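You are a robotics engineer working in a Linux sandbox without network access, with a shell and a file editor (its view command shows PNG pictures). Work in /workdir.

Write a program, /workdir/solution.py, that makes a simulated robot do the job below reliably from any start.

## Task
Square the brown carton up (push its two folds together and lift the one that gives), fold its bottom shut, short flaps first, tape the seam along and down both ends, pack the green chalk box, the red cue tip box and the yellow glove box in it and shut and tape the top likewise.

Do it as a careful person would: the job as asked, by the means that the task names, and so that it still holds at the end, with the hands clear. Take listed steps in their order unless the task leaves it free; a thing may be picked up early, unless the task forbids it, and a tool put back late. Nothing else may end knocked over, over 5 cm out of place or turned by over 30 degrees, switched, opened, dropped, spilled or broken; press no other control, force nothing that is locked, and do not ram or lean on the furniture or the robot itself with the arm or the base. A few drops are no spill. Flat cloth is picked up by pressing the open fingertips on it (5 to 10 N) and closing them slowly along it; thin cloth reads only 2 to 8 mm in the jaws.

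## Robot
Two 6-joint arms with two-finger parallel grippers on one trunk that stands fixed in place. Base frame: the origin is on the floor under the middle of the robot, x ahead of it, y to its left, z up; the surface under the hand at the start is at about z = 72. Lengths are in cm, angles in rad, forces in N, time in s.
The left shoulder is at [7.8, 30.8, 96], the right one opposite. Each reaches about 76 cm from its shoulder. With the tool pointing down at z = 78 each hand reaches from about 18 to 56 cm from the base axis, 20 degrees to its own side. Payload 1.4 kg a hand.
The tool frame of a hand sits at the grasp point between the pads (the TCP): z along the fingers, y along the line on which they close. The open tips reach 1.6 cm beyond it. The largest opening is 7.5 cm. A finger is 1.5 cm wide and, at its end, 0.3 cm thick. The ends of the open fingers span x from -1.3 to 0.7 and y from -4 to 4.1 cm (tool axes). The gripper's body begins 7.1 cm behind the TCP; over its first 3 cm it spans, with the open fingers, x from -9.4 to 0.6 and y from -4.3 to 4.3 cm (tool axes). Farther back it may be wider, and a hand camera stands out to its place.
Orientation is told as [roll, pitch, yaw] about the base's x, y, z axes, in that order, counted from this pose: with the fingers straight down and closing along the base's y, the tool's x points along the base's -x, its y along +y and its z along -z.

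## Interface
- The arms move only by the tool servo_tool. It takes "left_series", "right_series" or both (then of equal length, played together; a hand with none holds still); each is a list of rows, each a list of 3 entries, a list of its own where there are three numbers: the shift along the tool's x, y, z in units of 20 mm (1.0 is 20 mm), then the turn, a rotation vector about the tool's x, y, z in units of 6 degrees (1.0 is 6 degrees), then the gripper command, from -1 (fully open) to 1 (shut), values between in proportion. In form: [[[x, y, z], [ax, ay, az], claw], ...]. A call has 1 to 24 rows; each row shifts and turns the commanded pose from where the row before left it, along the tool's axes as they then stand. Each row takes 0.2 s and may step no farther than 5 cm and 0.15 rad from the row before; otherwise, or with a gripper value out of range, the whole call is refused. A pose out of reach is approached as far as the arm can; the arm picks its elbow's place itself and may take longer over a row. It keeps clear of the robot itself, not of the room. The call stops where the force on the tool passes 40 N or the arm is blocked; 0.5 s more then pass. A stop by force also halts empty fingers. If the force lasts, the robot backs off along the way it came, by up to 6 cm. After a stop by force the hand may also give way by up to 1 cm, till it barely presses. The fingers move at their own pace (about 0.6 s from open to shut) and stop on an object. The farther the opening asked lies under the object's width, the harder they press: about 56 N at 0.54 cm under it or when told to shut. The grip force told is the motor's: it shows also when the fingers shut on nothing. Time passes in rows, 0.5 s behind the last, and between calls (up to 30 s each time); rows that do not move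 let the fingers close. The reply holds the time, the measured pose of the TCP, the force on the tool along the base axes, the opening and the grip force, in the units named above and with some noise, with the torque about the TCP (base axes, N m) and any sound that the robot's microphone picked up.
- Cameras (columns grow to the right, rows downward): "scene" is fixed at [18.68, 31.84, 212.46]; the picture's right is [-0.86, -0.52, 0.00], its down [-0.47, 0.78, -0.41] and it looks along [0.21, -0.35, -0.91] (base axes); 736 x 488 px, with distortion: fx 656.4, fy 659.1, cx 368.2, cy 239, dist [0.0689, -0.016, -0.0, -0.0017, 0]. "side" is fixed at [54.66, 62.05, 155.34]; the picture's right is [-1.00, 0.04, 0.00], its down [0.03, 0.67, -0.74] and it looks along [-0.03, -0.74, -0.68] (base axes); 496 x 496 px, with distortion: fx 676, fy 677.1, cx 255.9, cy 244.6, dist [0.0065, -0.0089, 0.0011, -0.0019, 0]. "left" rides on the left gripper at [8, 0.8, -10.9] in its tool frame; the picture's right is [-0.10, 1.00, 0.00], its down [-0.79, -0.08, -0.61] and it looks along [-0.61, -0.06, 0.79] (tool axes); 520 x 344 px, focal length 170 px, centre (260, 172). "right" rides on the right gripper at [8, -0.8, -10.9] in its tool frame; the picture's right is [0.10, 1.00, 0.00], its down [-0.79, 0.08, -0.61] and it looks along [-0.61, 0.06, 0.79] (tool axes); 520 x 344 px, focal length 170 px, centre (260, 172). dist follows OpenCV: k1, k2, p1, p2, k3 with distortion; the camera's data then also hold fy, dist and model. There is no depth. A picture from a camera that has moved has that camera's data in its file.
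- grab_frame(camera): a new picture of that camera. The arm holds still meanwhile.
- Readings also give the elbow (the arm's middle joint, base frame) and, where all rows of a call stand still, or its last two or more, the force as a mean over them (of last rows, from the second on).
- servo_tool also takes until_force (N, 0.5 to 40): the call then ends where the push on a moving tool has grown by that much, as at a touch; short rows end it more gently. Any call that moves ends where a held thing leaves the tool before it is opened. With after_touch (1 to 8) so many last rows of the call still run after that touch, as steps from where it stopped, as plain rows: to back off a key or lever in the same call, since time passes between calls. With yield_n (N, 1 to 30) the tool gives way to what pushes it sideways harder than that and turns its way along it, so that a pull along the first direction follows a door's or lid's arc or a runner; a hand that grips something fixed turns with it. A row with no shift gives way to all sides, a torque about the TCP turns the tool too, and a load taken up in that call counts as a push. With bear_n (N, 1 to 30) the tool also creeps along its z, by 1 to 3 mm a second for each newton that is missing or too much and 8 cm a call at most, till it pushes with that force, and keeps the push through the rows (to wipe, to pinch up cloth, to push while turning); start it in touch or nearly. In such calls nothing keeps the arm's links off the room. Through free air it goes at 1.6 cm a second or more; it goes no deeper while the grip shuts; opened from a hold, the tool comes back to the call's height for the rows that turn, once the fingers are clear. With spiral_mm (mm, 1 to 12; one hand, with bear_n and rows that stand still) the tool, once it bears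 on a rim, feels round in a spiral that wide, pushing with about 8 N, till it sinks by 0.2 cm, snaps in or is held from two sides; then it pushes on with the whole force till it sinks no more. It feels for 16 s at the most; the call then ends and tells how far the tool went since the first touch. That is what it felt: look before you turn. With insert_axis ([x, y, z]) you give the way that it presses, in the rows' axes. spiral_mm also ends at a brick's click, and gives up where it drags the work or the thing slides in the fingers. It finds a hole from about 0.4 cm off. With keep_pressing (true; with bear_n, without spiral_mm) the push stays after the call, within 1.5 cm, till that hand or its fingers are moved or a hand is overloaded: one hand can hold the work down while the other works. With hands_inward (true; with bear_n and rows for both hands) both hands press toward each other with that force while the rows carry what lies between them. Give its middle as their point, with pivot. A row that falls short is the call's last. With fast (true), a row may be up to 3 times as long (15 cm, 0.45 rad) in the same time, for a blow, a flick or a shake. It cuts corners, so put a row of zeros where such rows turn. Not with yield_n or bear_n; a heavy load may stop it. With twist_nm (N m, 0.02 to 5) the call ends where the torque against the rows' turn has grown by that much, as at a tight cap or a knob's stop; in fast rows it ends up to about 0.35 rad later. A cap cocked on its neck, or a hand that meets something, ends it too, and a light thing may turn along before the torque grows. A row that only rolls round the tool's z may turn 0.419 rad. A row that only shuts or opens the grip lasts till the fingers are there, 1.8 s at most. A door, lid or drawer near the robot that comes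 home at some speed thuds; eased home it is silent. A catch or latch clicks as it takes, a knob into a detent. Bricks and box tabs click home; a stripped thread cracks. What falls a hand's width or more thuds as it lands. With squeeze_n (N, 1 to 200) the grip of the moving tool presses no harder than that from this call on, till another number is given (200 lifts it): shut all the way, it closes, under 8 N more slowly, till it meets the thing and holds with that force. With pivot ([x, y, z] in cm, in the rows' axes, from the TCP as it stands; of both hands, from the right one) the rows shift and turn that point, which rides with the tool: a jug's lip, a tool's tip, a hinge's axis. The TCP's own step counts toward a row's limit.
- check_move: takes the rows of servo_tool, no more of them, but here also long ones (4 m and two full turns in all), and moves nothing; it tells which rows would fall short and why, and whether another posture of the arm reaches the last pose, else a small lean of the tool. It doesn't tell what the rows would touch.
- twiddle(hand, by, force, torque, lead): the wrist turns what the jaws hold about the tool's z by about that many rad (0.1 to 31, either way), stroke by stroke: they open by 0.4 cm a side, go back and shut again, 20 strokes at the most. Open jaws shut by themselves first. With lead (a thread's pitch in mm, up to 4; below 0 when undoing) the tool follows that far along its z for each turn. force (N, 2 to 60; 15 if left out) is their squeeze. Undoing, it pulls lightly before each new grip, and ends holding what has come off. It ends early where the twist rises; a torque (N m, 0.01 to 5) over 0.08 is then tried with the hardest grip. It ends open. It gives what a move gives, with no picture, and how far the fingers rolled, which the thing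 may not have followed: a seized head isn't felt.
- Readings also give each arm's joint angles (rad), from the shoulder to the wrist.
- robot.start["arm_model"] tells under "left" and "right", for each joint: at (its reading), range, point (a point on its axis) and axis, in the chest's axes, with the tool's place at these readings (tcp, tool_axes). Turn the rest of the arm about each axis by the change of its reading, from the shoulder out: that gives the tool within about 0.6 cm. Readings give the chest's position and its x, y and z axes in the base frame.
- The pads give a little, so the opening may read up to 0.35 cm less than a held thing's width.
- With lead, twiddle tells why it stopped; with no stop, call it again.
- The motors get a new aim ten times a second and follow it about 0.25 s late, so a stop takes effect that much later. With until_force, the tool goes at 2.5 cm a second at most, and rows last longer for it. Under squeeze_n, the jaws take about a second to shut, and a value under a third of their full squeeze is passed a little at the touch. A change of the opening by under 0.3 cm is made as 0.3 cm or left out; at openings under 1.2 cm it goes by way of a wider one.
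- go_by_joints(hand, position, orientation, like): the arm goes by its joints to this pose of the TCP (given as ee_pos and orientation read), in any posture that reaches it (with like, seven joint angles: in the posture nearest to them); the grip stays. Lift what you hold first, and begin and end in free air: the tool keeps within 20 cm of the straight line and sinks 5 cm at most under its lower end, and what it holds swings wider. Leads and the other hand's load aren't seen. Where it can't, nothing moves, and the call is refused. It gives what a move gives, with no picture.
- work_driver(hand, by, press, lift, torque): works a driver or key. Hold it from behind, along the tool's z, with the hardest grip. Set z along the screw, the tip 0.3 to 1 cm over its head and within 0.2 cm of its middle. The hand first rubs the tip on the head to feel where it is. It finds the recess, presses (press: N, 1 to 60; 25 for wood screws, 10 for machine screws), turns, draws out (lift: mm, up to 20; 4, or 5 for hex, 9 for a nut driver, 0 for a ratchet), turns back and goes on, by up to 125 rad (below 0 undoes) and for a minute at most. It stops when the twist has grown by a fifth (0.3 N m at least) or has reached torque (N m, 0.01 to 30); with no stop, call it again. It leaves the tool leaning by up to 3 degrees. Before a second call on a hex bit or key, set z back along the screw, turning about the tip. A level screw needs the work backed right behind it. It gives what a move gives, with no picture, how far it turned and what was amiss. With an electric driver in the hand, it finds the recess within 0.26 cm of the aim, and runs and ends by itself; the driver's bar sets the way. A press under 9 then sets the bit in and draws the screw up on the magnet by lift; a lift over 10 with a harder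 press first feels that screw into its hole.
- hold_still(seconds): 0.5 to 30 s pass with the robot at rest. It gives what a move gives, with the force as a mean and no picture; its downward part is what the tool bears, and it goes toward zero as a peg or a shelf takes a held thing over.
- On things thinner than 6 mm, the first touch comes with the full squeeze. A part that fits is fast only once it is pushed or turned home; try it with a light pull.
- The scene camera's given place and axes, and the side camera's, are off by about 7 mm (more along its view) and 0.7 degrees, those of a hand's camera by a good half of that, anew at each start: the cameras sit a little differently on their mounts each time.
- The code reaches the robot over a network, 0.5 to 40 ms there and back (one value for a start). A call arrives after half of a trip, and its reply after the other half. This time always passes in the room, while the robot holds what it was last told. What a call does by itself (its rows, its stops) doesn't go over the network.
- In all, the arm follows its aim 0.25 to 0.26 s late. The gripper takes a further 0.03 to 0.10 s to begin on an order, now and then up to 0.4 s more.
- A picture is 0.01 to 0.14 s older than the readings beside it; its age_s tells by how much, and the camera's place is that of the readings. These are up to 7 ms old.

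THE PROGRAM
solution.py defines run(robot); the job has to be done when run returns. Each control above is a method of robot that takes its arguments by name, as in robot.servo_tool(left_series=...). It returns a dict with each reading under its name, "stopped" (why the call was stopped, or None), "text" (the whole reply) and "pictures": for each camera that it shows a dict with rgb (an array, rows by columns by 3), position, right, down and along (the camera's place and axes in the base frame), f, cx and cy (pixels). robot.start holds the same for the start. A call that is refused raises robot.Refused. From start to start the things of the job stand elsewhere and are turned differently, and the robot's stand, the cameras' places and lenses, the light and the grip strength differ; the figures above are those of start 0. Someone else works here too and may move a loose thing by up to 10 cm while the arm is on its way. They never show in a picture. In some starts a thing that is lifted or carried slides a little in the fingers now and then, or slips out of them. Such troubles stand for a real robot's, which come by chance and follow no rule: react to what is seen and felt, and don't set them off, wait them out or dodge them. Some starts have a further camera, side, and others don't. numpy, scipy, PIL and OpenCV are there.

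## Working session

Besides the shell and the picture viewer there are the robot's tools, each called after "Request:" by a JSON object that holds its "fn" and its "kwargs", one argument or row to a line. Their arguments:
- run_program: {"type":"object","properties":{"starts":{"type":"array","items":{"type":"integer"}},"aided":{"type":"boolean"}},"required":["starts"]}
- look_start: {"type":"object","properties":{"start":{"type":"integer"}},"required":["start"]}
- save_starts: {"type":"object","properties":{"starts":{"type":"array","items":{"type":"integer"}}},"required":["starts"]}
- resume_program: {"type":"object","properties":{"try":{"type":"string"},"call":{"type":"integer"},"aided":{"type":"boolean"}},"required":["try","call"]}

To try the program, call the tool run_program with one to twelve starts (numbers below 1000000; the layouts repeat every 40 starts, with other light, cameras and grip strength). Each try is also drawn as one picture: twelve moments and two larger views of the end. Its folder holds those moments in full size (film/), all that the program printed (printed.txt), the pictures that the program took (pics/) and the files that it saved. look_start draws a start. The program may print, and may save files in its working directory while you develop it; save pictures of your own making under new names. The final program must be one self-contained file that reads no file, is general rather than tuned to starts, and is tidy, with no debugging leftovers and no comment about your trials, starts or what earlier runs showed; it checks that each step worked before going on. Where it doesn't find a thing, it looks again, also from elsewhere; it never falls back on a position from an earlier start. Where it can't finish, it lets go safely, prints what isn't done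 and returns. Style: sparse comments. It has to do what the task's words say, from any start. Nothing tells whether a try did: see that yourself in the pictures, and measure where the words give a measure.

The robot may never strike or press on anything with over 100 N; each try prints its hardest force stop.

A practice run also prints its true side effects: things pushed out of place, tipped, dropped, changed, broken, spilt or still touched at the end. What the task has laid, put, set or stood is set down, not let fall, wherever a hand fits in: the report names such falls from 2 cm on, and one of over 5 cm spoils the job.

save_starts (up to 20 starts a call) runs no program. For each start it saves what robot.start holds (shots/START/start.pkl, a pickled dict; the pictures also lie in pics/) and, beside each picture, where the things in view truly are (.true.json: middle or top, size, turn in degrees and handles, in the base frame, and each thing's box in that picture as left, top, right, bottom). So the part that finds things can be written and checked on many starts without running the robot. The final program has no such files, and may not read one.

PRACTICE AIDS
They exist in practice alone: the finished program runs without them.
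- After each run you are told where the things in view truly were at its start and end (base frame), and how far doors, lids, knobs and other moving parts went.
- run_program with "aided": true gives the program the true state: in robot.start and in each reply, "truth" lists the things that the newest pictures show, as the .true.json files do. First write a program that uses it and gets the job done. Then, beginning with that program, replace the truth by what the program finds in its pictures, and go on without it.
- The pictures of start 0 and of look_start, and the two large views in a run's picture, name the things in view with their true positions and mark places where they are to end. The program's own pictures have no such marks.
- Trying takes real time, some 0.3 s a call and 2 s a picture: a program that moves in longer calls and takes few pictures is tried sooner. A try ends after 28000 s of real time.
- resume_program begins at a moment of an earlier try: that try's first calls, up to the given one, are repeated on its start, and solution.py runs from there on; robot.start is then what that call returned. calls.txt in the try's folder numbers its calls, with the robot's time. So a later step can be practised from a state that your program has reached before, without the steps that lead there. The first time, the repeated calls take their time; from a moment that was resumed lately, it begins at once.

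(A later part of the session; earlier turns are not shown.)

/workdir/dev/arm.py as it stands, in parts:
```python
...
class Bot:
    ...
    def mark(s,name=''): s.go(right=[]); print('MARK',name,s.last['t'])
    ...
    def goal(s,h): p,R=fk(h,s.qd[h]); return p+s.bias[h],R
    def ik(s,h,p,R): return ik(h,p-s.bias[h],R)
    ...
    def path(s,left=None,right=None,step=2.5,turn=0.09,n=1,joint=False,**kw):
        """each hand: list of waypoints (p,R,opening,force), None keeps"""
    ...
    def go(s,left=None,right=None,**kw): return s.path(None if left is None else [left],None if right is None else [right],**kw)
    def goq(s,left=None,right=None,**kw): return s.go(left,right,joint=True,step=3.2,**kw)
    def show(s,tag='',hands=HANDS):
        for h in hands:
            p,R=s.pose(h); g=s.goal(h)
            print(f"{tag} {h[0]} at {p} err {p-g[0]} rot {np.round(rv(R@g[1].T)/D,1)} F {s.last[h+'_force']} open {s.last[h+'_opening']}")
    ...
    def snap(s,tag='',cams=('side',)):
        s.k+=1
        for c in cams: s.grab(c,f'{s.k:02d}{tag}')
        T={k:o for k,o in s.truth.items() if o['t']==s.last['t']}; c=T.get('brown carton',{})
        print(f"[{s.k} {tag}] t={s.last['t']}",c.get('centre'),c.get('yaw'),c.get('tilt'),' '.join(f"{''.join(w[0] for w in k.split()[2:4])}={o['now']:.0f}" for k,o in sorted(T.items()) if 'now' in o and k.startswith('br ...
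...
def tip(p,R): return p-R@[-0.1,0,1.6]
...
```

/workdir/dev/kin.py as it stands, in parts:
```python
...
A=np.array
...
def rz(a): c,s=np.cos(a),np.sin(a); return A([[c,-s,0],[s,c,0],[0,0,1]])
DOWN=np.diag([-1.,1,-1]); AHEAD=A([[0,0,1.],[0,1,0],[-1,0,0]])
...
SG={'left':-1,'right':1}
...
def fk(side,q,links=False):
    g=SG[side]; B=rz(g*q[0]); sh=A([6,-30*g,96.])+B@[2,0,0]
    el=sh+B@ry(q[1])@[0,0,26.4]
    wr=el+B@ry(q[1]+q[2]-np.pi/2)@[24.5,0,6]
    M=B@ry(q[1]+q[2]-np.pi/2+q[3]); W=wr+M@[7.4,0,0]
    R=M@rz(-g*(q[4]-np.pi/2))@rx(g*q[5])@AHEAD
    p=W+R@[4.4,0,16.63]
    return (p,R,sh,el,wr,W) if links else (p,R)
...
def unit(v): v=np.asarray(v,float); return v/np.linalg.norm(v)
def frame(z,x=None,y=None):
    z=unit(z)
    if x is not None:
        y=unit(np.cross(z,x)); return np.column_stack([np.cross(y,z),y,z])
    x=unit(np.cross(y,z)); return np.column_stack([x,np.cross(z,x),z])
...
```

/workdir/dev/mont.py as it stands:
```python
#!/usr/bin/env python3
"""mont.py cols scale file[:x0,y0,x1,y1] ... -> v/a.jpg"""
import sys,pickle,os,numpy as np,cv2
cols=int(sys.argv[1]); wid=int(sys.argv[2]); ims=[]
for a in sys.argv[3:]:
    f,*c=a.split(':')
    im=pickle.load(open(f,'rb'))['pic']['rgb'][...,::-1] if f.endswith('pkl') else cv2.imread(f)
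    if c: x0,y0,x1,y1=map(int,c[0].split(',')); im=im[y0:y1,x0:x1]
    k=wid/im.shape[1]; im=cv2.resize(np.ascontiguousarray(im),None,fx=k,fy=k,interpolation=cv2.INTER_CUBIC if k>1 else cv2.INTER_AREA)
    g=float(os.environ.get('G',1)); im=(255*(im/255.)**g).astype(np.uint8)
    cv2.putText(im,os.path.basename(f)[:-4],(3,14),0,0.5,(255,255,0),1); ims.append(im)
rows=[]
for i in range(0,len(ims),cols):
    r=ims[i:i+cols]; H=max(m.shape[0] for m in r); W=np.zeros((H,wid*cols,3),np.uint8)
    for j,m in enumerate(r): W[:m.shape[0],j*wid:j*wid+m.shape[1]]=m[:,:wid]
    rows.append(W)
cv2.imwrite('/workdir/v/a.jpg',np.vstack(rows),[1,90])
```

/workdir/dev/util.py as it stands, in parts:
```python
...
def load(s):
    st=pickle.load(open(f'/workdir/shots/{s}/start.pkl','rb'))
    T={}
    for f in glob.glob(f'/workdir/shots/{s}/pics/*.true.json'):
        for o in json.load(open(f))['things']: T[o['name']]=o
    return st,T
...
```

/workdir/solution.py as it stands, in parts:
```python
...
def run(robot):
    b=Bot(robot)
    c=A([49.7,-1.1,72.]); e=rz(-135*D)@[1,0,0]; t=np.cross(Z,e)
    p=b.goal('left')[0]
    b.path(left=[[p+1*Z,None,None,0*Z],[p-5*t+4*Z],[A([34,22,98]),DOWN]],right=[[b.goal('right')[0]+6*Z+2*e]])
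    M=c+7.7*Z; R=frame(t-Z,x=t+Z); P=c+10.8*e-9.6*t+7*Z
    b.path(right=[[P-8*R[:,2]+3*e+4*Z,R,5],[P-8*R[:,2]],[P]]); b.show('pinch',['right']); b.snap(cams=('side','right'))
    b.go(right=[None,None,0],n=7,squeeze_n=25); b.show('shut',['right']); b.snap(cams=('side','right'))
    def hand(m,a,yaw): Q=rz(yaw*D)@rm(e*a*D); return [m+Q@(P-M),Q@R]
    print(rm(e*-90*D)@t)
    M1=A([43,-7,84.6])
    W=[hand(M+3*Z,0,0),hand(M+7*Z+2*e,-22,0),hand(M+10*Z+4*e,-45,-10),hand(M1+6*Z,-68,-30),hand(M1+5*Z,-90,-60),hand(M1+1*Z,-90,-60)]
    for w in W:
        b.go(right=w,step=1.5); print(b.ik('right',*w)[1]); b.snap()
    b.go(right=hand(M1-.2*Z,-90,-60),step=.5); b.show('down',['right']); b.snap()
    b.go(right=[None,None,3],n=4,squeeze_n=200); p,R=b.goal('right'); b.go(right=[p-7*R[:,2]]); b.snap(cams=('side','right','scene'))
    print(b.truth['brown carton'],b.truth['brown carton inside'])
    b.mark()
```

View /workdir/v/a.jpg

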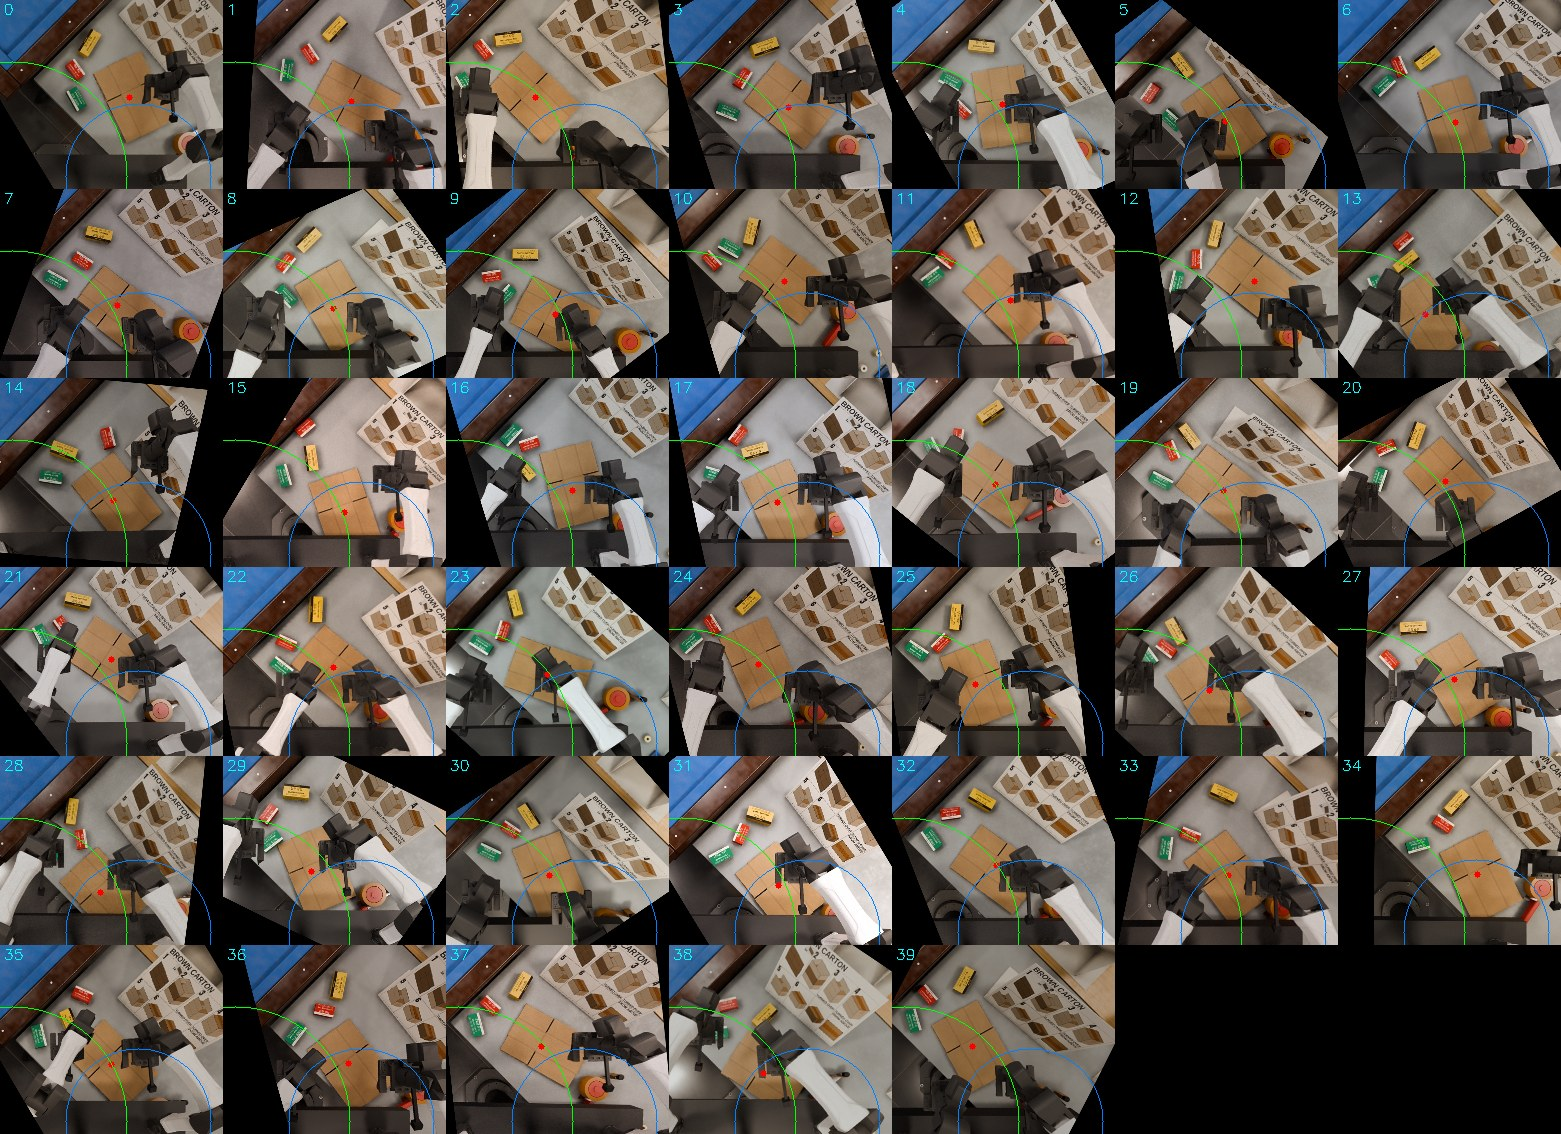

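```bash
cd /workdir && sed -i 's|^cols=int|os.system("rm -f /workdir/v/a.jpg")\ncols=int|' dev/mont.py && python3 - <<'E'
s=open('solution.py').read()
s=s.replace("b.path(right=[[P-8*R[:,2]+3*e+4*Z,R,5],[P-8*R[:,2]],[P]])","b.go(right=[b.goal('right')[0]+4*Z]); b.goq(right=[P-8*R[:,2]+10*Z,R,5]); b.path(right=[[P-8*R[:,2]],[P]])")
open('solution.py','w').write(s)
E
```

```text
(no output)
```

Request:
{"fn": "resume_program", "kwargs": {
  "try": "030_start2",
  "call": 52,
  "aided": true
}}

```text
start 2: the program ran to its end; ended at 97 s after 30 calls; force stops 0; side effects: none; picture: runs/032_start2/film.png
truly, at the start (base frame, cm): brown carton middle [49.1, -1.1, 72.2], turned -135.0 degrees; green chalk box middle [50.1, 25.5, 73.4], turned 30.0 degrees; brown carton inside top [46.0, 2.1, 79.8], turned -135.0 degrees; red cue tip box middle [65.9, 17.1, 73.5], turned -142.0 degrees; yellow glove box middle [70.9, 5.9, 73.7], turned -83.0 degrees; brown carton back bottom flap middle [32.3, -5.4, 73.1], turned to 0.0 degrees (shut 90.0, open 0.0); brown carton left bottom flap middle [45.6, 7.4, 72.8], turned to 0.0 degrees (shut 90.0, open 0.0); brown carton right bottom flap middle [30.1, -8.1, 72.4], turned to -0.0 degrees (shut 90.0, open 0.0); brown carton front bottom flap middle [42.9, 5.2, 72.2], turned to 0.0 degrees (shut 90.0, open 0.0); brown carton back wall middle [38.5, -11.7, 73.1], turned to 178.0 degrees (shut 90.0, open 0.0); red tape gun middle [19.7, -24.6, 74.9], turned -45.0 degrees; brown carton left wall middle [51.6, 1.4, 72.8], turned to 2.0 degrees (shut 90.0, open 0.0); brown carton back top flap middle [44.8, -17.9, 73.1], turned to 0.0 degrees (shut 90.0, open 0.0); brown carton front top flap middle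 [55.4, -7.3, 72.2], turned to 0.0 degrees (shut 90.0, open 0.0); brown carton left top flap middle [57.6, -4.6, 72.8], turned to 0.0 degrees (shut 90.0, open 0.0)
truly, at the end (base frame, cm): brown carton middle [45.4, 2.2, 84.6], turned 176.0 degrees; green chalk box middle [50.1, 25.5, 73.4], turned 30.0 degrees; brown carton inside top [44.9, -5.5, 89.1], turned 176.0 degrees; red cue tip box middle [65.9, 17.1, 73.5], turned -142.0 degrees; yellow glove box middle [70.9, 5.9, 73.7], turned -83.0 degrees; brown carton right bottom flap middle [32.3, -4.5, 93.1], turned to 0.5 degrees (shut 90.0, open 0.0); brown carton back bottom flap middle [41.5, -12.7, 93.5], turned to 0.0 degrees (shut 90.0, open 0.0); brown carton right wall middle [32.3, -4.5, 84.6], turned to 78.7 degrees (shut 90.0, open 0.0); brown carton back wall middle [41.5, -12.7, 84.6], turned to 101.3 degrees (shut 90.0, open 0.0); brown carton front bottom flap middle [45.4, 2.2, 93.5], turned to 0.2 degrees (shut 90.0, open 0.0); brown carton right top flap middle [32.3, -4.5, 76.2], turned to -0.0 degrees (shut 90.0, open 0.0); brown carton left bottom flap middle [54.6, -6.0, 93.1], turned to 0.0 degrees (shut 90.0, open 0.0); brown carton back top flap middle [41.5, -12.7, 75.8], turned to 0.0 degrees (shut 90.0, open 0.0); brown carton left wall middle [54.6, -6.0, 84.6], turned to 78.7 degrees (shut 90.0, open 0.0); brown carton front top flap middle [45.4, 2.0, 75.8], turned to 2.0 degrees (shut 90.0, open 0.0); red tape gun middle [19.7, -24.6, 74.9], turned -45.0 degrees
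truly, parts that move: brown carton back bottom flap turns from 90 (shut) to 0 (open) degrees: 0 at the start, 0 to 0 on the way, 0 at the end; brown carton left bottom flap turns from 90 (shut) to 0 (open) degrees: 0 at the start, 0 to 0 on the way, 0 at the end; brown carton right bottom flap turns from 90 (shut) to 0 (open) degrees: -0 at the start, -5.1 to 1.3 on the way, 0.5 at the end; brown carton front bottom flap turns from 90 (shut) to 0 (open) degrees: 0 at the start, 0 to 0.2 on the way, 0.2 at the end; brown carton back wall turns from 90 (shut) to 0 (open) degrees: 178 at the start, 90.3 to 178 on the way, 101.3 at the end; brown carton left wall turns from 90 (shut) to 0 (open) degrees: 2 at the start, 2 to 89.7 on the way, 78.7 at the end; brown carton back top flap turns from 90 (shut) to 0 (open) degrees: 0 at the start, 0 to 0 on the way, 0 at the end; brown carton front top flap turns from 90 (shut) to 0 (open) degrees: 0 at the start, 0 to 2.6 on the way, 2 at the end
state /workdir/state/61.3_39.98_36.76_-13.47.pkl 0.01999999999999602
UNREACHABLE right [31.28  2.05 94.66] [ 1.24  0.91  0.98  1.66  2.26 -0.97] -0.12310501944690122
pinch r at [35.15 -2.19 79.3 ] err [-0.12 -0.24  0.3 ] rot [ 0.1  0.6 -0.7] F [-0.9, 0.5, 1.9] open 4.96
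[20 ] t=78.0 [49.7, -1.1, 72.2] -135.0 0 bb=0 bt=0 bw=95 fb=-0 ft=0 lb=0 lw=85 rb=-0 rt=-0 rw=85
shut r at [35.39 -1.96 79.06] err [ 0.12 -0.01  0.06] rot [ 0.4  0.  -0.3] F [-1.4, -0.4, 2.0] open 0.28
[21 ] t=82.4 [50.1, -0.9, 72.2] -136.0 0 bb=0 bt=0 bw=90 fb=0 ft=0 lb=0 lw=90 rb=-1 rt=-0 rw=90
[ 0.  0. -1.]
0.44504249618579816
[22 ] t=83.4 [50.0, -1.2, 73.2] -136.0 5 bb=0 bt=0 bw=95 fb=0 ft=0 lb=0 lw=85 rb=-1 rt=-0 rw=85
0.4129039784142894
[23 ] t=85.2 [46.5, -0.3, 78.1] -133.0 22 bb=0 bt=0 bw=98 fb=0 ft=0 lb=0 lt=0 lw=82 rb=-1 rt=-0 rw=82
0.19356368847550431
[24 ] t=86.9 [43.4, 0.9, 82.2] -140.0 45 bb=0 bt=0 bw=98 fb=0 ft=1 lb=0 lt=0 lw=82 rb=-0 rt=-0 rw=82
0.31426161910226624
[25 ] t=88.7 [40.2, 0.7, 85.3] -154.0 68 bb=0 bt=0 bw=102 fb=0 ft=1 lb=0 lt=0 lw=78 rb=-3 rt=-0 rw=78
0.9682245915395542
[26 ] t=90.9 [43.6, 1.5, 86.5] 178.0 88 bb=0 bt=0 bw=102 fb=0 ft=1 lb=0 lt=0 lw=78 rb=-5 rt=-0 rw=78
0.9648224972730364
[27 ] t=92.1 [44.8, 1.8, 84.8] 177.0 88 bb=0 bt=0 bw=102 fb=0 ft=1 lb=0 lt=0 lw=78 rb=1 rt=-0 rw=78
down r at [32.8  -3.4  94.64] err [0.05 0.13 0.64] rot [ 0.7  0.  -0.2] F [-1.5, -0.4, 5.6] open 0.28
[28 ] t=93.2 [45.3, 2.2, 84.6] 177.0 90 bb=0 bt=0 bw=101 fb=0 ft=3 lb=0 lt=0 lw=79 rb=1 rt=-0 rw=79
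[29 ] t=95.9 [45.4, 2.2, 84.6] 176.0 90 bb=0 bt=0 bw=101 fb=0 ft=2 lb=0 lw=79 rb=0 rt=-0 rw=79
{'name': 'brown carton', 'centre': [45.4, 2.2, 84.6], 'size': [22.0, 10.1, 0.4], 'yaw': 176.0, 'tilt': 90, 'foot_top_z': [79.6, 89.7], 't': 95.9} {'name': 'brown carton inside', 'top': [44.9, -5.5, 89.1], 'size': [20.8, 13.8], 'yaw': 176.0, 't': 95.9}
MARK  96.8
```

```bash
cd /workdir && R=runs/032_start2; G=0.8 python3 dev/mont.py 5 312 $R/*_side.pkl; tail -1 $R/calls.txt
```

```text
82 96.8 s servo_tool
```

View /workdir/v/a.jpg

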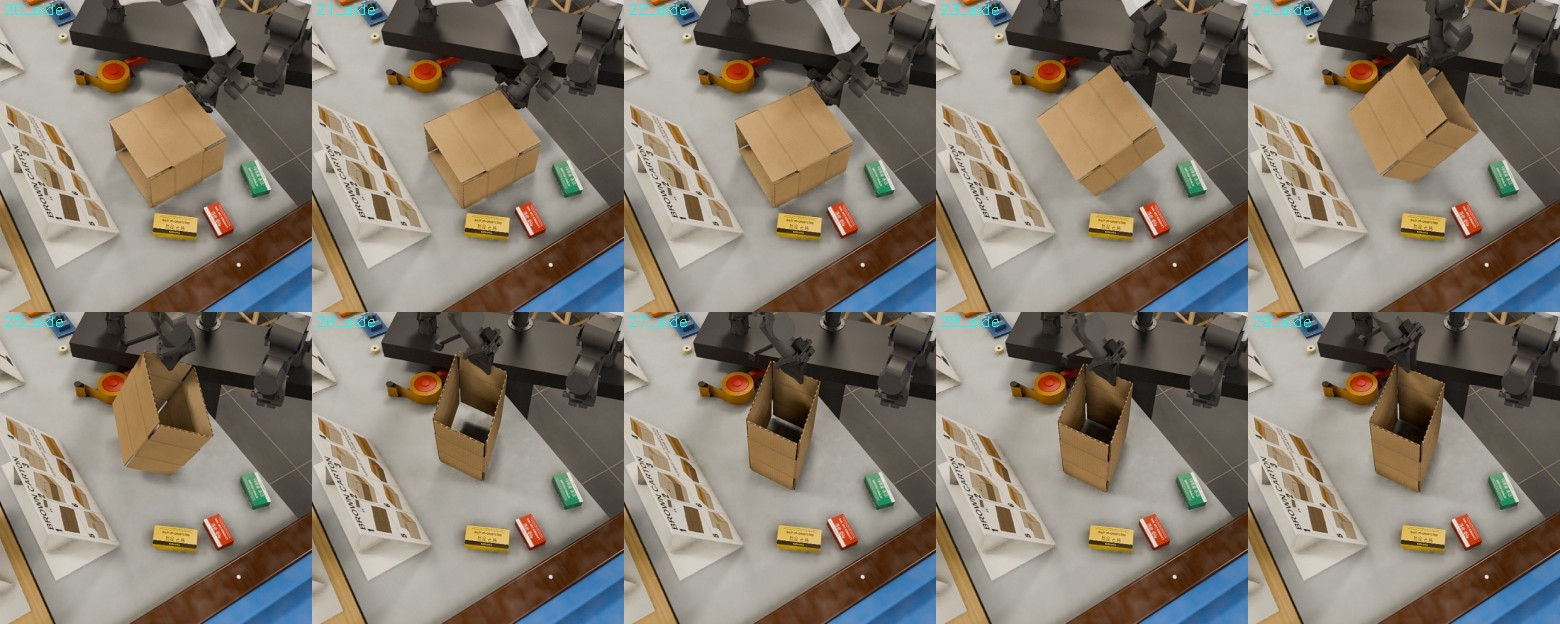

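```bash
cd /workdir
cat >> dev/arm.py <<'E'
def standing(b):
    """centre on table, u (to near end), v (to front wall), shear, from truth"""
    c=b.truth['brown carton']; u=rz(c['yaw']*D)@[1,0,0]
    f=A(c['centre']); k=A(b.truth['brown carton back wall']['centre']); m=(f+k)/2; m[2]=72
    return m,u,unit((f-k)*[1,1,0])
E
cat > solution.py <<'E'
import sys,os,time
sys.path.insert(0,'/workdir/dev')
from arm import *
def run(robot):
    b=Bot(robot); m,u,v=standing(b); print(m,u,v)
    n=np.cross(u,Z); w=np.cross(Z,v)*np.sign(np.cross(Z,v)@u)
    R=frame(-Z-.5*u,x=u); P=m+7.6*v-7*u+22.5*Z
    b.goq(left=[P-7*R[:,2],R,4]); b.go(left=[P]); b.go(left=[None,None,0],n=6,squeeze_n=25); b.show('pinch',['left'])
    H=m+10.9*u+17.3*Z-1*v; R=frame(-Z,x=w)
    def arc(a,r=5.5,F=0):
        d=Z*np.cos(a*D)-w*np.sin(a*D); nn=w*np.cos(a*D)+Z*np.sin(a*D)
        return [tip(H+r*d+.8*nn,R),R,0,-F*nn]
    b.go(right=[b.goal('right')[0]+3*Z+3*u]); b.goq(right=[tip(H+5*w+9*Z,R),R,0]); b.go(right=[tip(H+3.5*w+5.5*Z,R)]); b.snap()
    for top in (45,90,115,135):
        b.path(right=[arc(a,F=1.5) for a in range(top-40,top+1,10)],step=1); b.go(right=[],n=8); b.show(top,['right']); b.snap(f'at{top}')
        b.path(right=[arc(a) for a in range(top-10,max(top-85,-10),-10)],step=1); b.snap('rest')
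    b.mark()
E
```

```text
(no output)
```

Request:
{"fn": "resume_program", "kwargs": {
  "try": "032_start2",
  "call": 82,
  "aided": true
}}

```text
start 2: the program ran to its end; ended at 130 s after 28 calls; force stops 0; side effects: parcel front bottom is still touched; picture: runs/033_start2/film.png
truly, at the start (base frame, cm): brown carton middle [49.1, -1.1, 72.2], turned -135.0 degrees; green chalk box middle [50.1, 25.5, 73.4], turned 30.0 degrees; brown carton inside top [46.0, 2.1, 79.8], turned -135.0 degrees; red cue tip box middle [65.9, 17.1, 73.5], turned -142.0 degrees; yellow glove box middle [70.9, 5.9, 73.7], turned -83.0 degrees; brown carton back bottom flap middle [32.3, -5.4, 73.1], turned to 0.0 degrees (shut 90.0, open 0.0); brown carton left bottom flap middle [45.6, 7.4, 72.8], turned to 0.0 degrees (shut 90.0, open 0.0); brown carton right bottom flap middle [30.1, -8.1, 72.4], turned to -0.0 degrees (shut 90.0, open 0.0); brown carton front bottom flap middle [42.9, 5.2, 72.2], turned to 0.0 degrees (shut 90.0, open 0.0); brown carton back wall middle [38.5, -11.7, 73.1], turned to 178.0 degrees (shut 90.0, open 0.0); red tape gun middle [19.7, -24.6, 74.9], turned -45.0 degrees; brown carton left wall middle [51.6, 1.4, 72.8], turned to 2.0 degrees (shut 90.0, open 0.0); brown carton back top flap middle [44.8, -17.9, 73.1], turned to 0.0 degrees (shut 90.0, open 0.0); brown carton front top flap middle [55.4, -7.3, 72.2], turned to 0.0 degrees (shut 90.0, open 0.0); brown carton left top flap middle [57.6, -4.6, 72.8], turned to 0.0 degrees (shut 90.0, open 0.0)
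truly, at the end (base frame, cm): brown carton middle [45.5, 1.8, 84.6], turned 176.0 degrees; green chalk box middle [50.1, 25.5, 73.4], turned 30.0 degrees; red cue tip box middle [65.9, 17.1, 73.5], turned -142.0 degrees; yellow glove box middle [70.9, 5.9, 73.7], turned -83.0 degrees; brown carton front bottom flap middle [45.5, 1.8, 93.5], turned to -0.4 degrees (shut 90.0, open 0.0); brown carton right bottom flap middle [33.5, -5.0, 93.1], turned to 1.3 degrees (shut 90.0, open 0.0); brown carton left bottom flap middle [55.7, -6.6, 93.1], turned to 0.0 degrees (shut 90.0, open 0.0); brown carton left wall middle [55.7, -6.6, 84.6], turned to 86.6 degrees (shut 90.0, open 0.0); brown carton back bottom flap middle [43.6, -13.4, 93.5], turned to 0.0 degrees (shut 90.0, open 0.0); brown carton right wall middle [33.4, -5.0, 84.6], turned to 86.6 degrees (shut 90.0, open 0.0); brown carton front top flap middle [45.5, 1.8, 75.8], turned to 0.9 degrees (shut 90.0, open 0.0); brown carton left top flap middle [55.7, -6.6, 76.2], turned to 0.0 degrees (shut 90.0, open 0.0); brown carton back wall middle [43.6, -13.4, 84.6], turned to 93.4 degrees (shut 90.0, open 0.0); brown carton back top flap middle [43.6, -13.4, 75.8], turned to 0.2 degrees (shut 90.0, open 0.0); brown carton right top flap middle [33.4, -5.0, 76.2], turned to -0.0 degrees (shut 90.0, open 0.0); red tape gun middle [19.7, -24.6, 74.9], turned -45.0 degrees
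truly, parts that move: brown carton back bottom flap turns from 90 (shut) to 0 (open) degrees: 0 at the start, 0 to 0 on the way, 0 at the end; brown carton left bottom flap turns from 90 (shut) to 0 (open) degrees: 0 at the start, 0 to 0 on the way, 0 at the end; brown carton right bottom flap turns from 90 (shut) to 0 (open) degrees: -0 at the start, -5.1 to 4.4 on the way, 1.3 at the end; brown carton front bottom flap turns from 90 (shut) to 0 (open) degrees: 0 at the start, -0.4 to 0.2 on the way, -0.4 at the end; brown carton back wall turns from 90 (shut) to 0 (open) degrees: 178 at the start, 90.3 to 178 on the way, 93.4 at the end; brown carton left wall turns from 90 (shut) to 0 (open) degrees: 2 at the start, 2 to 89.7 on the way, 86.6 at the end; brown carton back top flap turns from 90 (shut) to 0 (open) degrees: 0 at the start, 0 to 0.2 on the way, 0.2 at the end; brown carton front top flap turns from 90 (shut) to 0 (open) degrees: 0 at the start, 0 to 2.6 on the way, 0.9 at the end
state /workdir/state/96.8_34.34_31.29_-8.33.pkl 0.019999999999999574
[43.45 -5.25 72.  ] [-1.    0.07  0.  ] [0.25 0.97 0.  ]
UNREACHABLE left [ 49.23   1.83 100.76] [0.61 1.   0.24 1.5  1.8  0.49] -0.04464331304724425
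pinch l at [52.29  1.77 93.35] err [-0.07  0.16 -1.15] rot [0.7 0.8 0.1] F [-0.8, 1.0, -0.3] open 0.28
[30 ] t=110.8 [45.4, 1.8, 84.6] 176.0 90 bb=0 bt=0 bw=101 fb=-0 ft=1 lb=0 lt=0 lw=79 rb=0 rt=-0 rw=79
45 r at [31.25 -5.31 96.47] err [-4.19  0.96  1.11] rot [-0.5 -0.1  0.1] F [-7.3, -4.8, -2.2] open 0.0
[31 at45] t=114.3 [45.4, 1.8, 84.7] 176.0 90 bb=0 bt=0 bw=94 fb=-0 ft=1 lb=0 lt=0 lw=86 rb=4 rt=-0 rw=86
[32 rest] t=115.9 [45.5, 1.8, 84.7] 176.0 90 bb=0 bt=0 bw=94 fb=-0 ft=1 lb=0 lt=0 lw=86 rb=1 rt=-0 rw=86
90 r at [31.08 -5.99 96.26] err [-6.46  0.84  4.56] rot [-1.4  1.1 -0.1] F [-8.7, -3.9, -1.6] open 0.0
[33 at90] t=120.0 [45.5, 1.8, 84.6] 176.0 90 bb=0 bt=0 bw=93 fb=-0 ft=1 lb=0 lt=0 lw=87 rb=4 rt=-0 rw=87
[34 rest] t=121.7 [45.5, 1.8, 84.6] 176.0 90 bb=0 bt=0 bw=93 fb=-0 ft=1 lb=0 lt=0 lw=87 rb=1 rt=-0 rw=87
115 r at [31.2  -5.67 99.6 ] err [-6.17  1.11 10.29] rot [-0.7 -0.4 -0.4] F [-4.1, -1.8, -0.8] open 0.0
[35 at115] t=125.0 [45.5, 1.8, 84.6] 176.0 90 bb=0 bt=0 bw=93 fb=-0 ft=1 lb=0 lt=0 lw=87 rb=1 rt=-0 rw=87
[36 rest] t=126.0 [45.5, 1.8, 84.6] 176.0 90 bb=0 bt=0 bw=93 fb=-0 ft=1 lb=0 lt=0 lw=87 rb=1 rt=-0 rw=87
135 r at [ 32.06  -5.71 100.99] err [-4.47  0.85 13.41] rot [ 0.1 -1.7 -0.1] F [-6.4, -4.0, -2.4] open 0.0
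[37 at135] t=128.9 [45.5, 1.8, 84.6] 176.0 90 bb=0 bt=0 bw=93 fb=-0 ft=1 lb=0 lt=0 lw=87 rb=1 rt=-0 rw=87
[38 rest] t=129.7 [45.5, 1.8, 84.6] 176.0 90 bb=0 bt=0 bw=93 fb=-0 ft=1 lb=0 lt=0 lw=87 rb=1 rt=-0 rw=87
MARK  130.5
```

```bash
cd /workdir && R=runs/033_start2; G=0.8 python3 dev/mont.py 5 312 $(for f in $R/*_side.pkl; do echo $f:130,0,430,300; done); tail -1 $R/calls.txt
```

```text
110 130.5 s servo_tool
```

View /workdir/v/a.jpg

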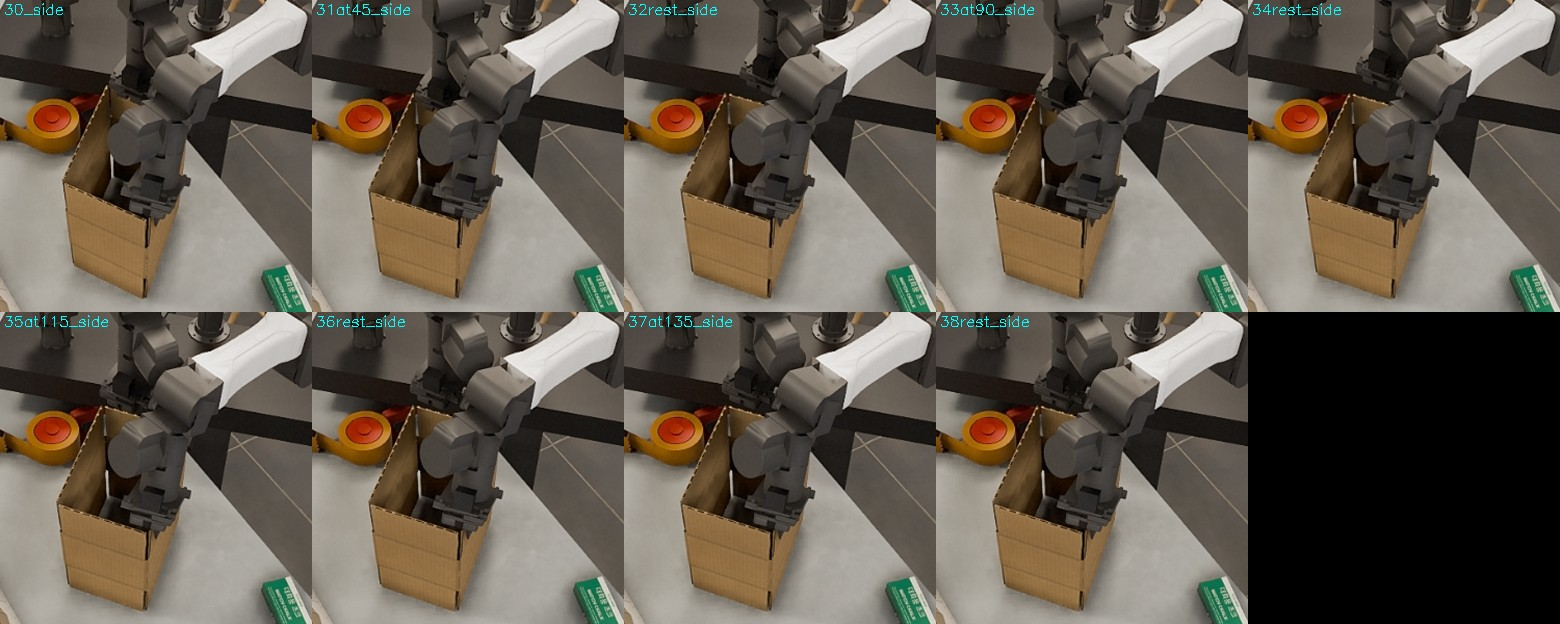

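```bash
cd /workdir && cat runs/009_start2/solution.py; head -c 1500 runs/009_start2/printed.txt; ls runs/009_start2 runs/008_start2; cat dev/keepfit.py | head -40
```

```text
import sys,os,time
sys.path.insert(0,'/workdir/dev')
from lib import *
def run(robot):
    b=Bot(robot); rng=np.random.default_rng(0)
    b.goq(right=([35,-38,95],DOWN)); b.goq(left=([45,0,92],rz(-0.6)@ry(-0.6)@DOWN))
    out=[]
    while len(out)<900:
        p=A([45,0,92])+rng.uniform(-1,1,3)*[18,18,12]+[0,-5,0]
        R=rm(np.r_[rng.normal(0,0.6,2),0])@rz(rng.uniform(-3.1,3.1))@DOWN
        q,m=ik('right',p,R)
        if m<0.03 or p[0]<32: continue
        q0=ik('right',*b.cmd['right'])[0]
        r=robot.check_move(right_series=b.rows('right',[(*fk('right',q0+(q-q0)*k/3),-1) for k in (1,2,3)]))
        out.append((q,r['text']))
    pickle.dump((out,b.q('left')),open('chk.pkl','wb'))
runs/008_start2:
calls.txt
chk.pkl
film
film.png
pics
printed.txt
solution.py

runs/009_start2:
calls.txt
chk.pkl
film
film.png
pics
printed.txt
solution.py
import sys; sys.path.insert(0,'/workdir/dev')
from util import *
from kin import *
from scipy.optimize import minimize
np.set_printoptions(precision=1,suppress=True,linewidth=170)
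o=pickle.load(open('runs/008_start2/chk.pkl','rb'))
Q=A([q for q,t in o]); bad=A(['no clear' in t or 'another' in t for q,t in o])
L=[fk('right',q,True) for q in Q]; p,R,sh,el,wr,W=[A([l[i] for l in L]) for i in range(6)]
def box(P,x):
    d=np.stack([P[:,0]-x[0],-P[:,1]-x[1],np.maximum(P[:,2]-x[2],x[3]-P[:,2])],1)
    return np.linalg.norm(np.maximum(d,0),axis=1)+np.minimum(d.max(1),0)
def cl(x):
    S=x[7:].reshape(-1,4); P=[p+R@s[:3] for s in S]
    return np.stack([box(Pi,x)-s[3] for Pi,s in zip(P,S)]+[box(W,x)-x[4],box(wr,x)-x[5],box(wr*.7+el*.3,x)-x[6]],1)
def loss(x):
    c=-0.3*np.log(np.exp(-cl(x).clip(-30,30)/0.3).sum(1)); return np.logaddexp(0,np.where(bad,c,-c)/0.3).mean()
for n in (2,3,5):
  rs=[]
  for _ in range(3):
    x0=np.r_[13,40,88,82,4,4,4,A([[-4,0,-6,7],[8,0,-11,3],[0,0,0,3],[-4,4,-6,5],[-4,-4,-6,5]])[:n].ravel()]
    rs.append(minimize(loss,x0+np.random.randn(len(x0)),method='BFGS',options=dict(maxiter=150)))
  r=min(rs,key=lambda r:r.fun); x=r.x; c=cl(x); print(x[:7],x[7:].reshape(-1,4).tolist().__repr__()[:0],x[7:].reshape(-1,4),r.fun,((c.min(1)<0)!=bad).mean(),np.bincount(c.argmin(1)[bad]))
```

```bash
cd /workdir && python3 - <<'E'
import sys; sys.path.insert(0,'dev')
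from arm import *
from scipy.optimize import minimize
import collections
o,ql=pickle.load(open('runs/009_start2/chk.pkl','rb'))
print(collections.Counter(t[:150] for q,t in o).most_common(6))
bad=A(['no clear' in t or 'another' in t for q,t in o]); print(bad.mean())
def pts(h,q,x):
    p,R,sh,el,wr,W=fk(h,q,True); g=SG[h]
    T=A([[0,3.8,0],[0,-3.8,0],[-1.5,4.2,-3.5],[-1.5,-4.2,-3.5],[-2,2,-8],[-2,-2,-8],[-7,2,-8],[-7,-2,-8],[-4.4,0,-12.5],[8,-.8*g,-10.9],[4,0,-10]])
    return np.vstack([p+T@R.T,W,wr,[wr+(el-wr)*k for k in (.2,.4,.6,.8,1)]])
grp=A([0,0,1,1,2,2,3,3,4,5,6,7,8,9,9,9,9,9])
PL=pts('left',ql,0); DD=A([np.linalg.norm(pts('right',q,0)[:,None]-PL[None],axis=2) for q,t in o])
def cl(x): r=x[grp]; return (DD-r[:,None]-r[None]).reshape(len(o),-1)
def loss(x):
    c=-0.3*np.log(np.exp(-cl(x).clip(-30,30)/0.3).sum(1)); return np.logaddexp(0,np.where(bad,c,-c)/0.5).mean()+1e-3*((x-x0)**2).sum()
x0=A([1.2,2.3,3,3,3.2,2,1,4,4,3.5])+.5
r=minimize(loss,x0); print(r.x,r.fun); c=cl(r.x).min(1); print(((c<0)!=bad).mean(),np.sort(c[bad])[-12:],np.sort(c[~bad])[:8])
# run 033
qr=ik('right',A([31.2,-5.3,96.5]),frame(-Z,x=A([-.97,.25,0])))[0]; u=A([-1,.07,0]); q2=ik('left',A([52.3,1.8,93.4]),frame(-Z-.5*u,x=u))[0]
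rr=r.x[grp]; M=np.linalg.norm(pts('right',qr,0)[:,None]-pts('left',q2,0)[None],axis=2)-rr[:,None]-rr[None]; print(M.min(),np.unravel_index(M.argmin(),M.shape))
E
```

```text
[('every row is in reach', 493), ('right hand would fall short: row 2, 3 (row 2: the arm would meet the other arm; short by 1.4 cm and 0.035 rad; no clear posture reaches the last pose ', 3), ('right hand would fall short: row 3 (row 3: the arm would meet the other arm; short by 5.6 cm and 0.209 rad; no clear posture reaches the last pose fro', 2), ('right hand would fall short: row 3 (row 3: the arm would meet the other arm; short by 3.4 cm and 0.122 rad; no clear posture reaches the last pose fro', 2), ('right hand would fall short: row 3 (row 3: the arm would meet the other arm; short by 0.4 cm and 0.017 rad; no clear posture reaches the last pose fro', 2), ('right hand would fall short: row 3 (row 3: the arm would meet the other arm; short by 12.8 cm and 0.297 rad; no clear posture reaches the last pose fr', 2)]
0.45222222222222225
[0.43 0.27 1.13 1.27 2.99 2.53 3.08 6.74 8.62 4.07] 0.2691096344219641
0.06444444444444444 [1.63 1.7  2.34 2.52 2.81 3.08 3.29 3.31 3.93 4.73 4.76 5.27] [-3.13 -2.28 -2.25 -2.05 -2.03 -2.   -1.9  -1.4 ]
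-2.02549061003419 (np.int64(12), np.int64(12))
```

```bash
cd /workdir
cat > dev/clear.py <<'E'
from arm import *
TP=A([[0,0,0,1.2],[-1.5,0,-3.5,2.5],[-2,2,-8,2.6],[-2,-2,-8,2.6],[-7,2,-8,2.6],[-7,-2,-8,2.6],[-4.4,0,-12.5,3.2],[8,0,-10.9,2.6],[4,0,-10,2.6]])
def balls(h,q):
    p,R,sh,el,wr,W=fk(h,q,True)
    return np.vstack([p+TP[:,:3]@R.T,W,wr,[wr+(el-wr)*k for k in (.2,.4,.6,.8,1)]]),np.r_[TP[:,3],6.7,8.6,[4.1]*5]
def armarm(ql,qr):
    a,ra=balls('left',ql); b,rb=balls('right',qr)
    return (np.linalg.norm(a[:,None]-b[None],axis=2)-ra[:,None]-rb[None]).min()
def plate(h,q):
    p,R,sh,el,wr,W=fk(h,q,True); P=A([p+R@[-3.9,0,-5.8],p+R@[8.6,0,-13.8],W,wr])
    d=np.stack([P[:,0]-12.7,abs(P[:,1])-39.7,np.maximum(P[:,2]-85.3,82-P[:,2])],1)
    return (np.linalg.norm(np.maximum(d,0),axis=1)+np.minimum(d.max(1),0)-[10.3,4.9,6.5,5]).min()
E
cat > solution.py <<'E'
import sys,os,time
sys.path.insert(0,'/workdir/dev')
from arm import *
def run(robot):
    b=Bot(robot); m,u,v=standing(b)
    w=np.cross(Z,v)*np.sign(np.cross(Z,v)@u)
    H=m+10.9*u+17.3*Z; R=frame(-Z-.45*u,x=u)
    def arc(a,F=0):
        r=np.interp(a,[0,90,135],[6.8,5,4.5])
        d=Z*np.cos(a*D)-w*np.sin(a*D); nn=w*np.cos(a*D)+Z*np.sin(a*D)
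        return [tip(H+r*d+.6*nn,R),R,0,-F*nn]
    b.go(right=[b.goal('right')[0]+3*Z+3*u]); b.goq(right=[A([30,-35,100]),DOWN]); b.goq(left=[tip(H+4*w+7*Z,R),R,0]); b.snap()
    for top in (45,90,115,135):
        b.path(left=[arc(a,F=1.) for a in range(top-40,top+1,10)],step=1); b.go(left=[],n=8); b.show(top,['left']); b.snap(f'at{top}')
        b.path(left=[arc(a) for a in range(top-10,max(top-85,-10),-10)],step=1); b.snap('rest')
    b.mark()
E
```

```text
(no output)
```

Request:
{"fn": "resume_program", "kwargs": {
  "try": "032_start2",
  "call": 82,
  "aided": true
}}

```text
start 2: the program ran to its end; ended at 135 s after 25 calls; force stops 0; side effects: none; picture: runs/034_start2/film.png
truly, at the start (base frame, cm): brown carton middle [49.1, -1.1, 72.2], turned -135.0 degrees; green chalk box middle [50.1, 25.5, 73.4], turned 30.0 degrees; brown carton inside top [46.0, 2.1, 79.8], turned -135.0 degrees; red cue tip box middle [65.9, 17.1, 73.5], turned -142.0 degrees; yellow glove box middle [70.9, 5.9, 73.7], turned -83.0 degrees; brown carton back bottom flap middle [32.3, -5.4, 73.1], turned to 0.0 degrees (shut 90.0, open 0.0); brown carton left bottom flap middle [45.6, 7.4, 72.8], turned to 0.0 degrees (shut 90.0, open 0.0); brown carton right bottom flap middle [30.1, -8.1, 72.4], turned to -0.0 degrees (shut 90.0, open 0.0); brown carton front bottom flap middle [42.9, 5.2, 72.2], turned to 0.0 degrees (shut 90.0, open 0.0); brown carton back wall middle [38.5, -11.7, 73.1], turned to 178.0 degrees (shut 90.0, open 0.0); red tape gun middle [19.7, -24.6, 74.9], turned -45.0 degrees; brown carton left wall middle [51.6, 1.4, 72.8], turned to 2.0 degrees (shut 90.0, open 0.0); brown carton back top flap middle [44.8, -17.9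, 73.1], turned to 0.0 degrees (shut 90.0, open 0.0); brown carton front top flap middle [55.4, -7.3, 72.2], turned to 0.0 degrees (shut 90.0, open 0.0); brown carton left top flap middle [57.6, -4.6, 72.8], turned to 0.0 degrees (shut 90.0, open 0.0)
truly, at the end (base frame, cm): brown carton middle [54.6, 0.5, 84.6], turned -177.0 degrees; green chalk box middle [50.1, 25.5, 73.4], turned 30.0 degrees; brown carton inside top [55.0, -7.2, 89.1], turned -177.0 degrees; red cue tip box middle [65.9, 17.1, 73.5], turned -142.0 degrees; yellow glove box middle [70.9, 5.9, 73.7], turned -83.0 degrees; brown carton right bottom flap middle [42.3, -7.6, 93.1], turned to 1.3 degrees (shut 90.0, open 0.0); brown carton right wall middle [42.2, -7.6, 84.6], turned to 77.9 degrees (shut 90.0, open 0.0); brown carton right top flap middle [42.2, -7.6, 76.2], turned to -0.0 degrees (shut 90.0, open 0.0); brown carton back bottom flap middle [52.2, -14.7, 93.5], turned to 0.0 degrees (shut 90.0, open 0.0); brown carton front bottom flap middle [54.6, 0.5, 93.5], turned to 0.2 degrees (shut 90.0, open 0.0); brown carton back wall middle [52.2, -14.7, 84.6], turned to 102.1 degrees (shut 90.0, open 0.0); brown carton back top flap middle [52.2, -14.6, 75.8], turned to 1.3 degrees (shut 90.0, open 0.0); brown carton front top flap middle [54.6, 0.4, 75.8], turned to 0.5 degrees (shut 90.0, open 0.0); red tape gun middle [19.7, -24.6, 74.9], turned -45.0 degrees; brown carton left bottom flap middle [64.6, -6.7, 93.1], turned to 0.0 degrees (shut 90.0, open 0.0); brown carton left wall middle [64.6, -6.7, 84.6], turned to 77.9 degrees (shut 90.0, open 0.0)
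truly, parts that move: brown carton back bottom flap turns from 90 (shut) to 0 (open) degrees: 0 at the start, 0 to 0 on the way, 0 at the end; brown carton left bottom flap turns from 90 (shut) to 0 (open) degrees: 0 at the start, 0 to 0 on the way, 0 at the end; brown carton right bottom flap turns from 90 (shut) to 0 (open) degrees: -0 at the start, -0 to 10.9 on the way, 1.3 at the end; brown carton front bottom flap turns from 90 (shut) to 0 (open) degrees: 0 at the start, 0 to 0.2 on the way, 0.2 at the end; brown carton back wall turns from 90 (shut) to 0 (open) degrees: 178 at the start, 101.3 to 178 on the way, 102.1 at the end; brown carton left wall turns from 90 (shut) to 0 (open) degrees: 2 at the start, 2 to 78.7 on the way, 77.9 at the end; brown carton back top flap turns from 90 (shut) to 0 (open) degrees: 0 at the start, 0 to 1.3 on the way, 1.3 at the end; brown carton front top flap turns from 90 (shut) to 0 (open) degrees: 0 at the start, 0 to 2 on the way, 0.5 at the end
state /workdir/state/96.8_34.34_31.29_-8.33.pkl 0.019999999999999574
[30 ] t=104.6 [45.4, 2.2, 84.6] 176.0 90 bb=0 bt=0 bw=101 fb=0 ft=2 lb=0 lw=79 rb=0 rt=-0 rw=79
45 l at [35.44 -5.25 95.62] err [-0.01  0.14  0.31] rot [-0.3 -0.5  0.2] F [-6.6, 7.5, -1.7] open 0.0
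[31 at45] t=109.7 [50.3, 1.3, 84.6] 179.0 90 bb=0 bt=0 bw=102 fb=0 ft=1 lb=0 lw=78 rb=3 rt=-0 rw=78
[32 rest] t=112.3 [50.3, 1.3, 84.6] 179.0 90 bb=0 bt=0 bw=102 fb=0 ft=1 lb=0 lw=78 rb=1 rt=-0 rw=78
90 l at [36.39 -5.64 91.72] err [-0.27  0.06  0.41] rot [-0.1 -0.1  0.2] F [-2.2, 0.1, 3.9] open 0.0
[33 at90] t=117.0 [52.6, 0.8, 84.6] -179.0 90 bb=0 bt=0 bw=102 fb=0 ft=1 lb=0 lw=78 rb=3 rt=-0 rw=78
[34 rest] t=119.9 [52.6, 0.8, 84.6] -179.0 90 bb=0 bt=0 bw=102 fb=0 ft=1 lb=0 lw=78 rb=1 rt=-0 rw=78
115 l at [36.46 -6.15 89.73] err [ 0.24 -0.56  0.46] rot [-1.2 -0.9 -0.3] F [4.3, -6.0, 5.7] open 0.0
[35 at115] t=124.8 [53.3, 0.7, 84.6] -178.0 90 bb=0 bt=0 bw=102 fb=0 ft=1 lb=0 lw=78 rb=11 rt=-0 rw=78
[36 rest] t=127.4 [54.6, 0.6, 84.6] -177.0 90 bb=0 bt=0 bw=102 fb=0 ft=1 lb=0 lw=78 rb=1 rt=-0 rw=78
135 l at [34.94 -5.15 88.07] err [-0.37  0.21  0.11] rot [ 0.6  0.2 -0.3] F [3.6, -3.2, 0.7] open 0.0
[37 at135] t=132.1 [54.6, 0.5, 84.6] -177.0 90 bb=0 bt=1 bw=102 fb=0 ft=0 lb=0 lw=78 rb=1 rt=-0 rw=78
[38 rest] t=134.3 [54.6, 0.5, 84.6] -177.0 90 bb=0 bt=1 bw=102 fb=0 ft=0 lb=0 lw=78 rb=1 rt=-0 rw=78
MARK  135.0
```

```bash
cd /workdir && R=runs/034_start2; G=0.8 python3 dev/mont.py 5 312 $(for f in $R/*_side.pkl; do echo $f:130,0,430,300; done); tail -1 $R/calls.txt
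```

```text
107 135.0 s servo_tool
```

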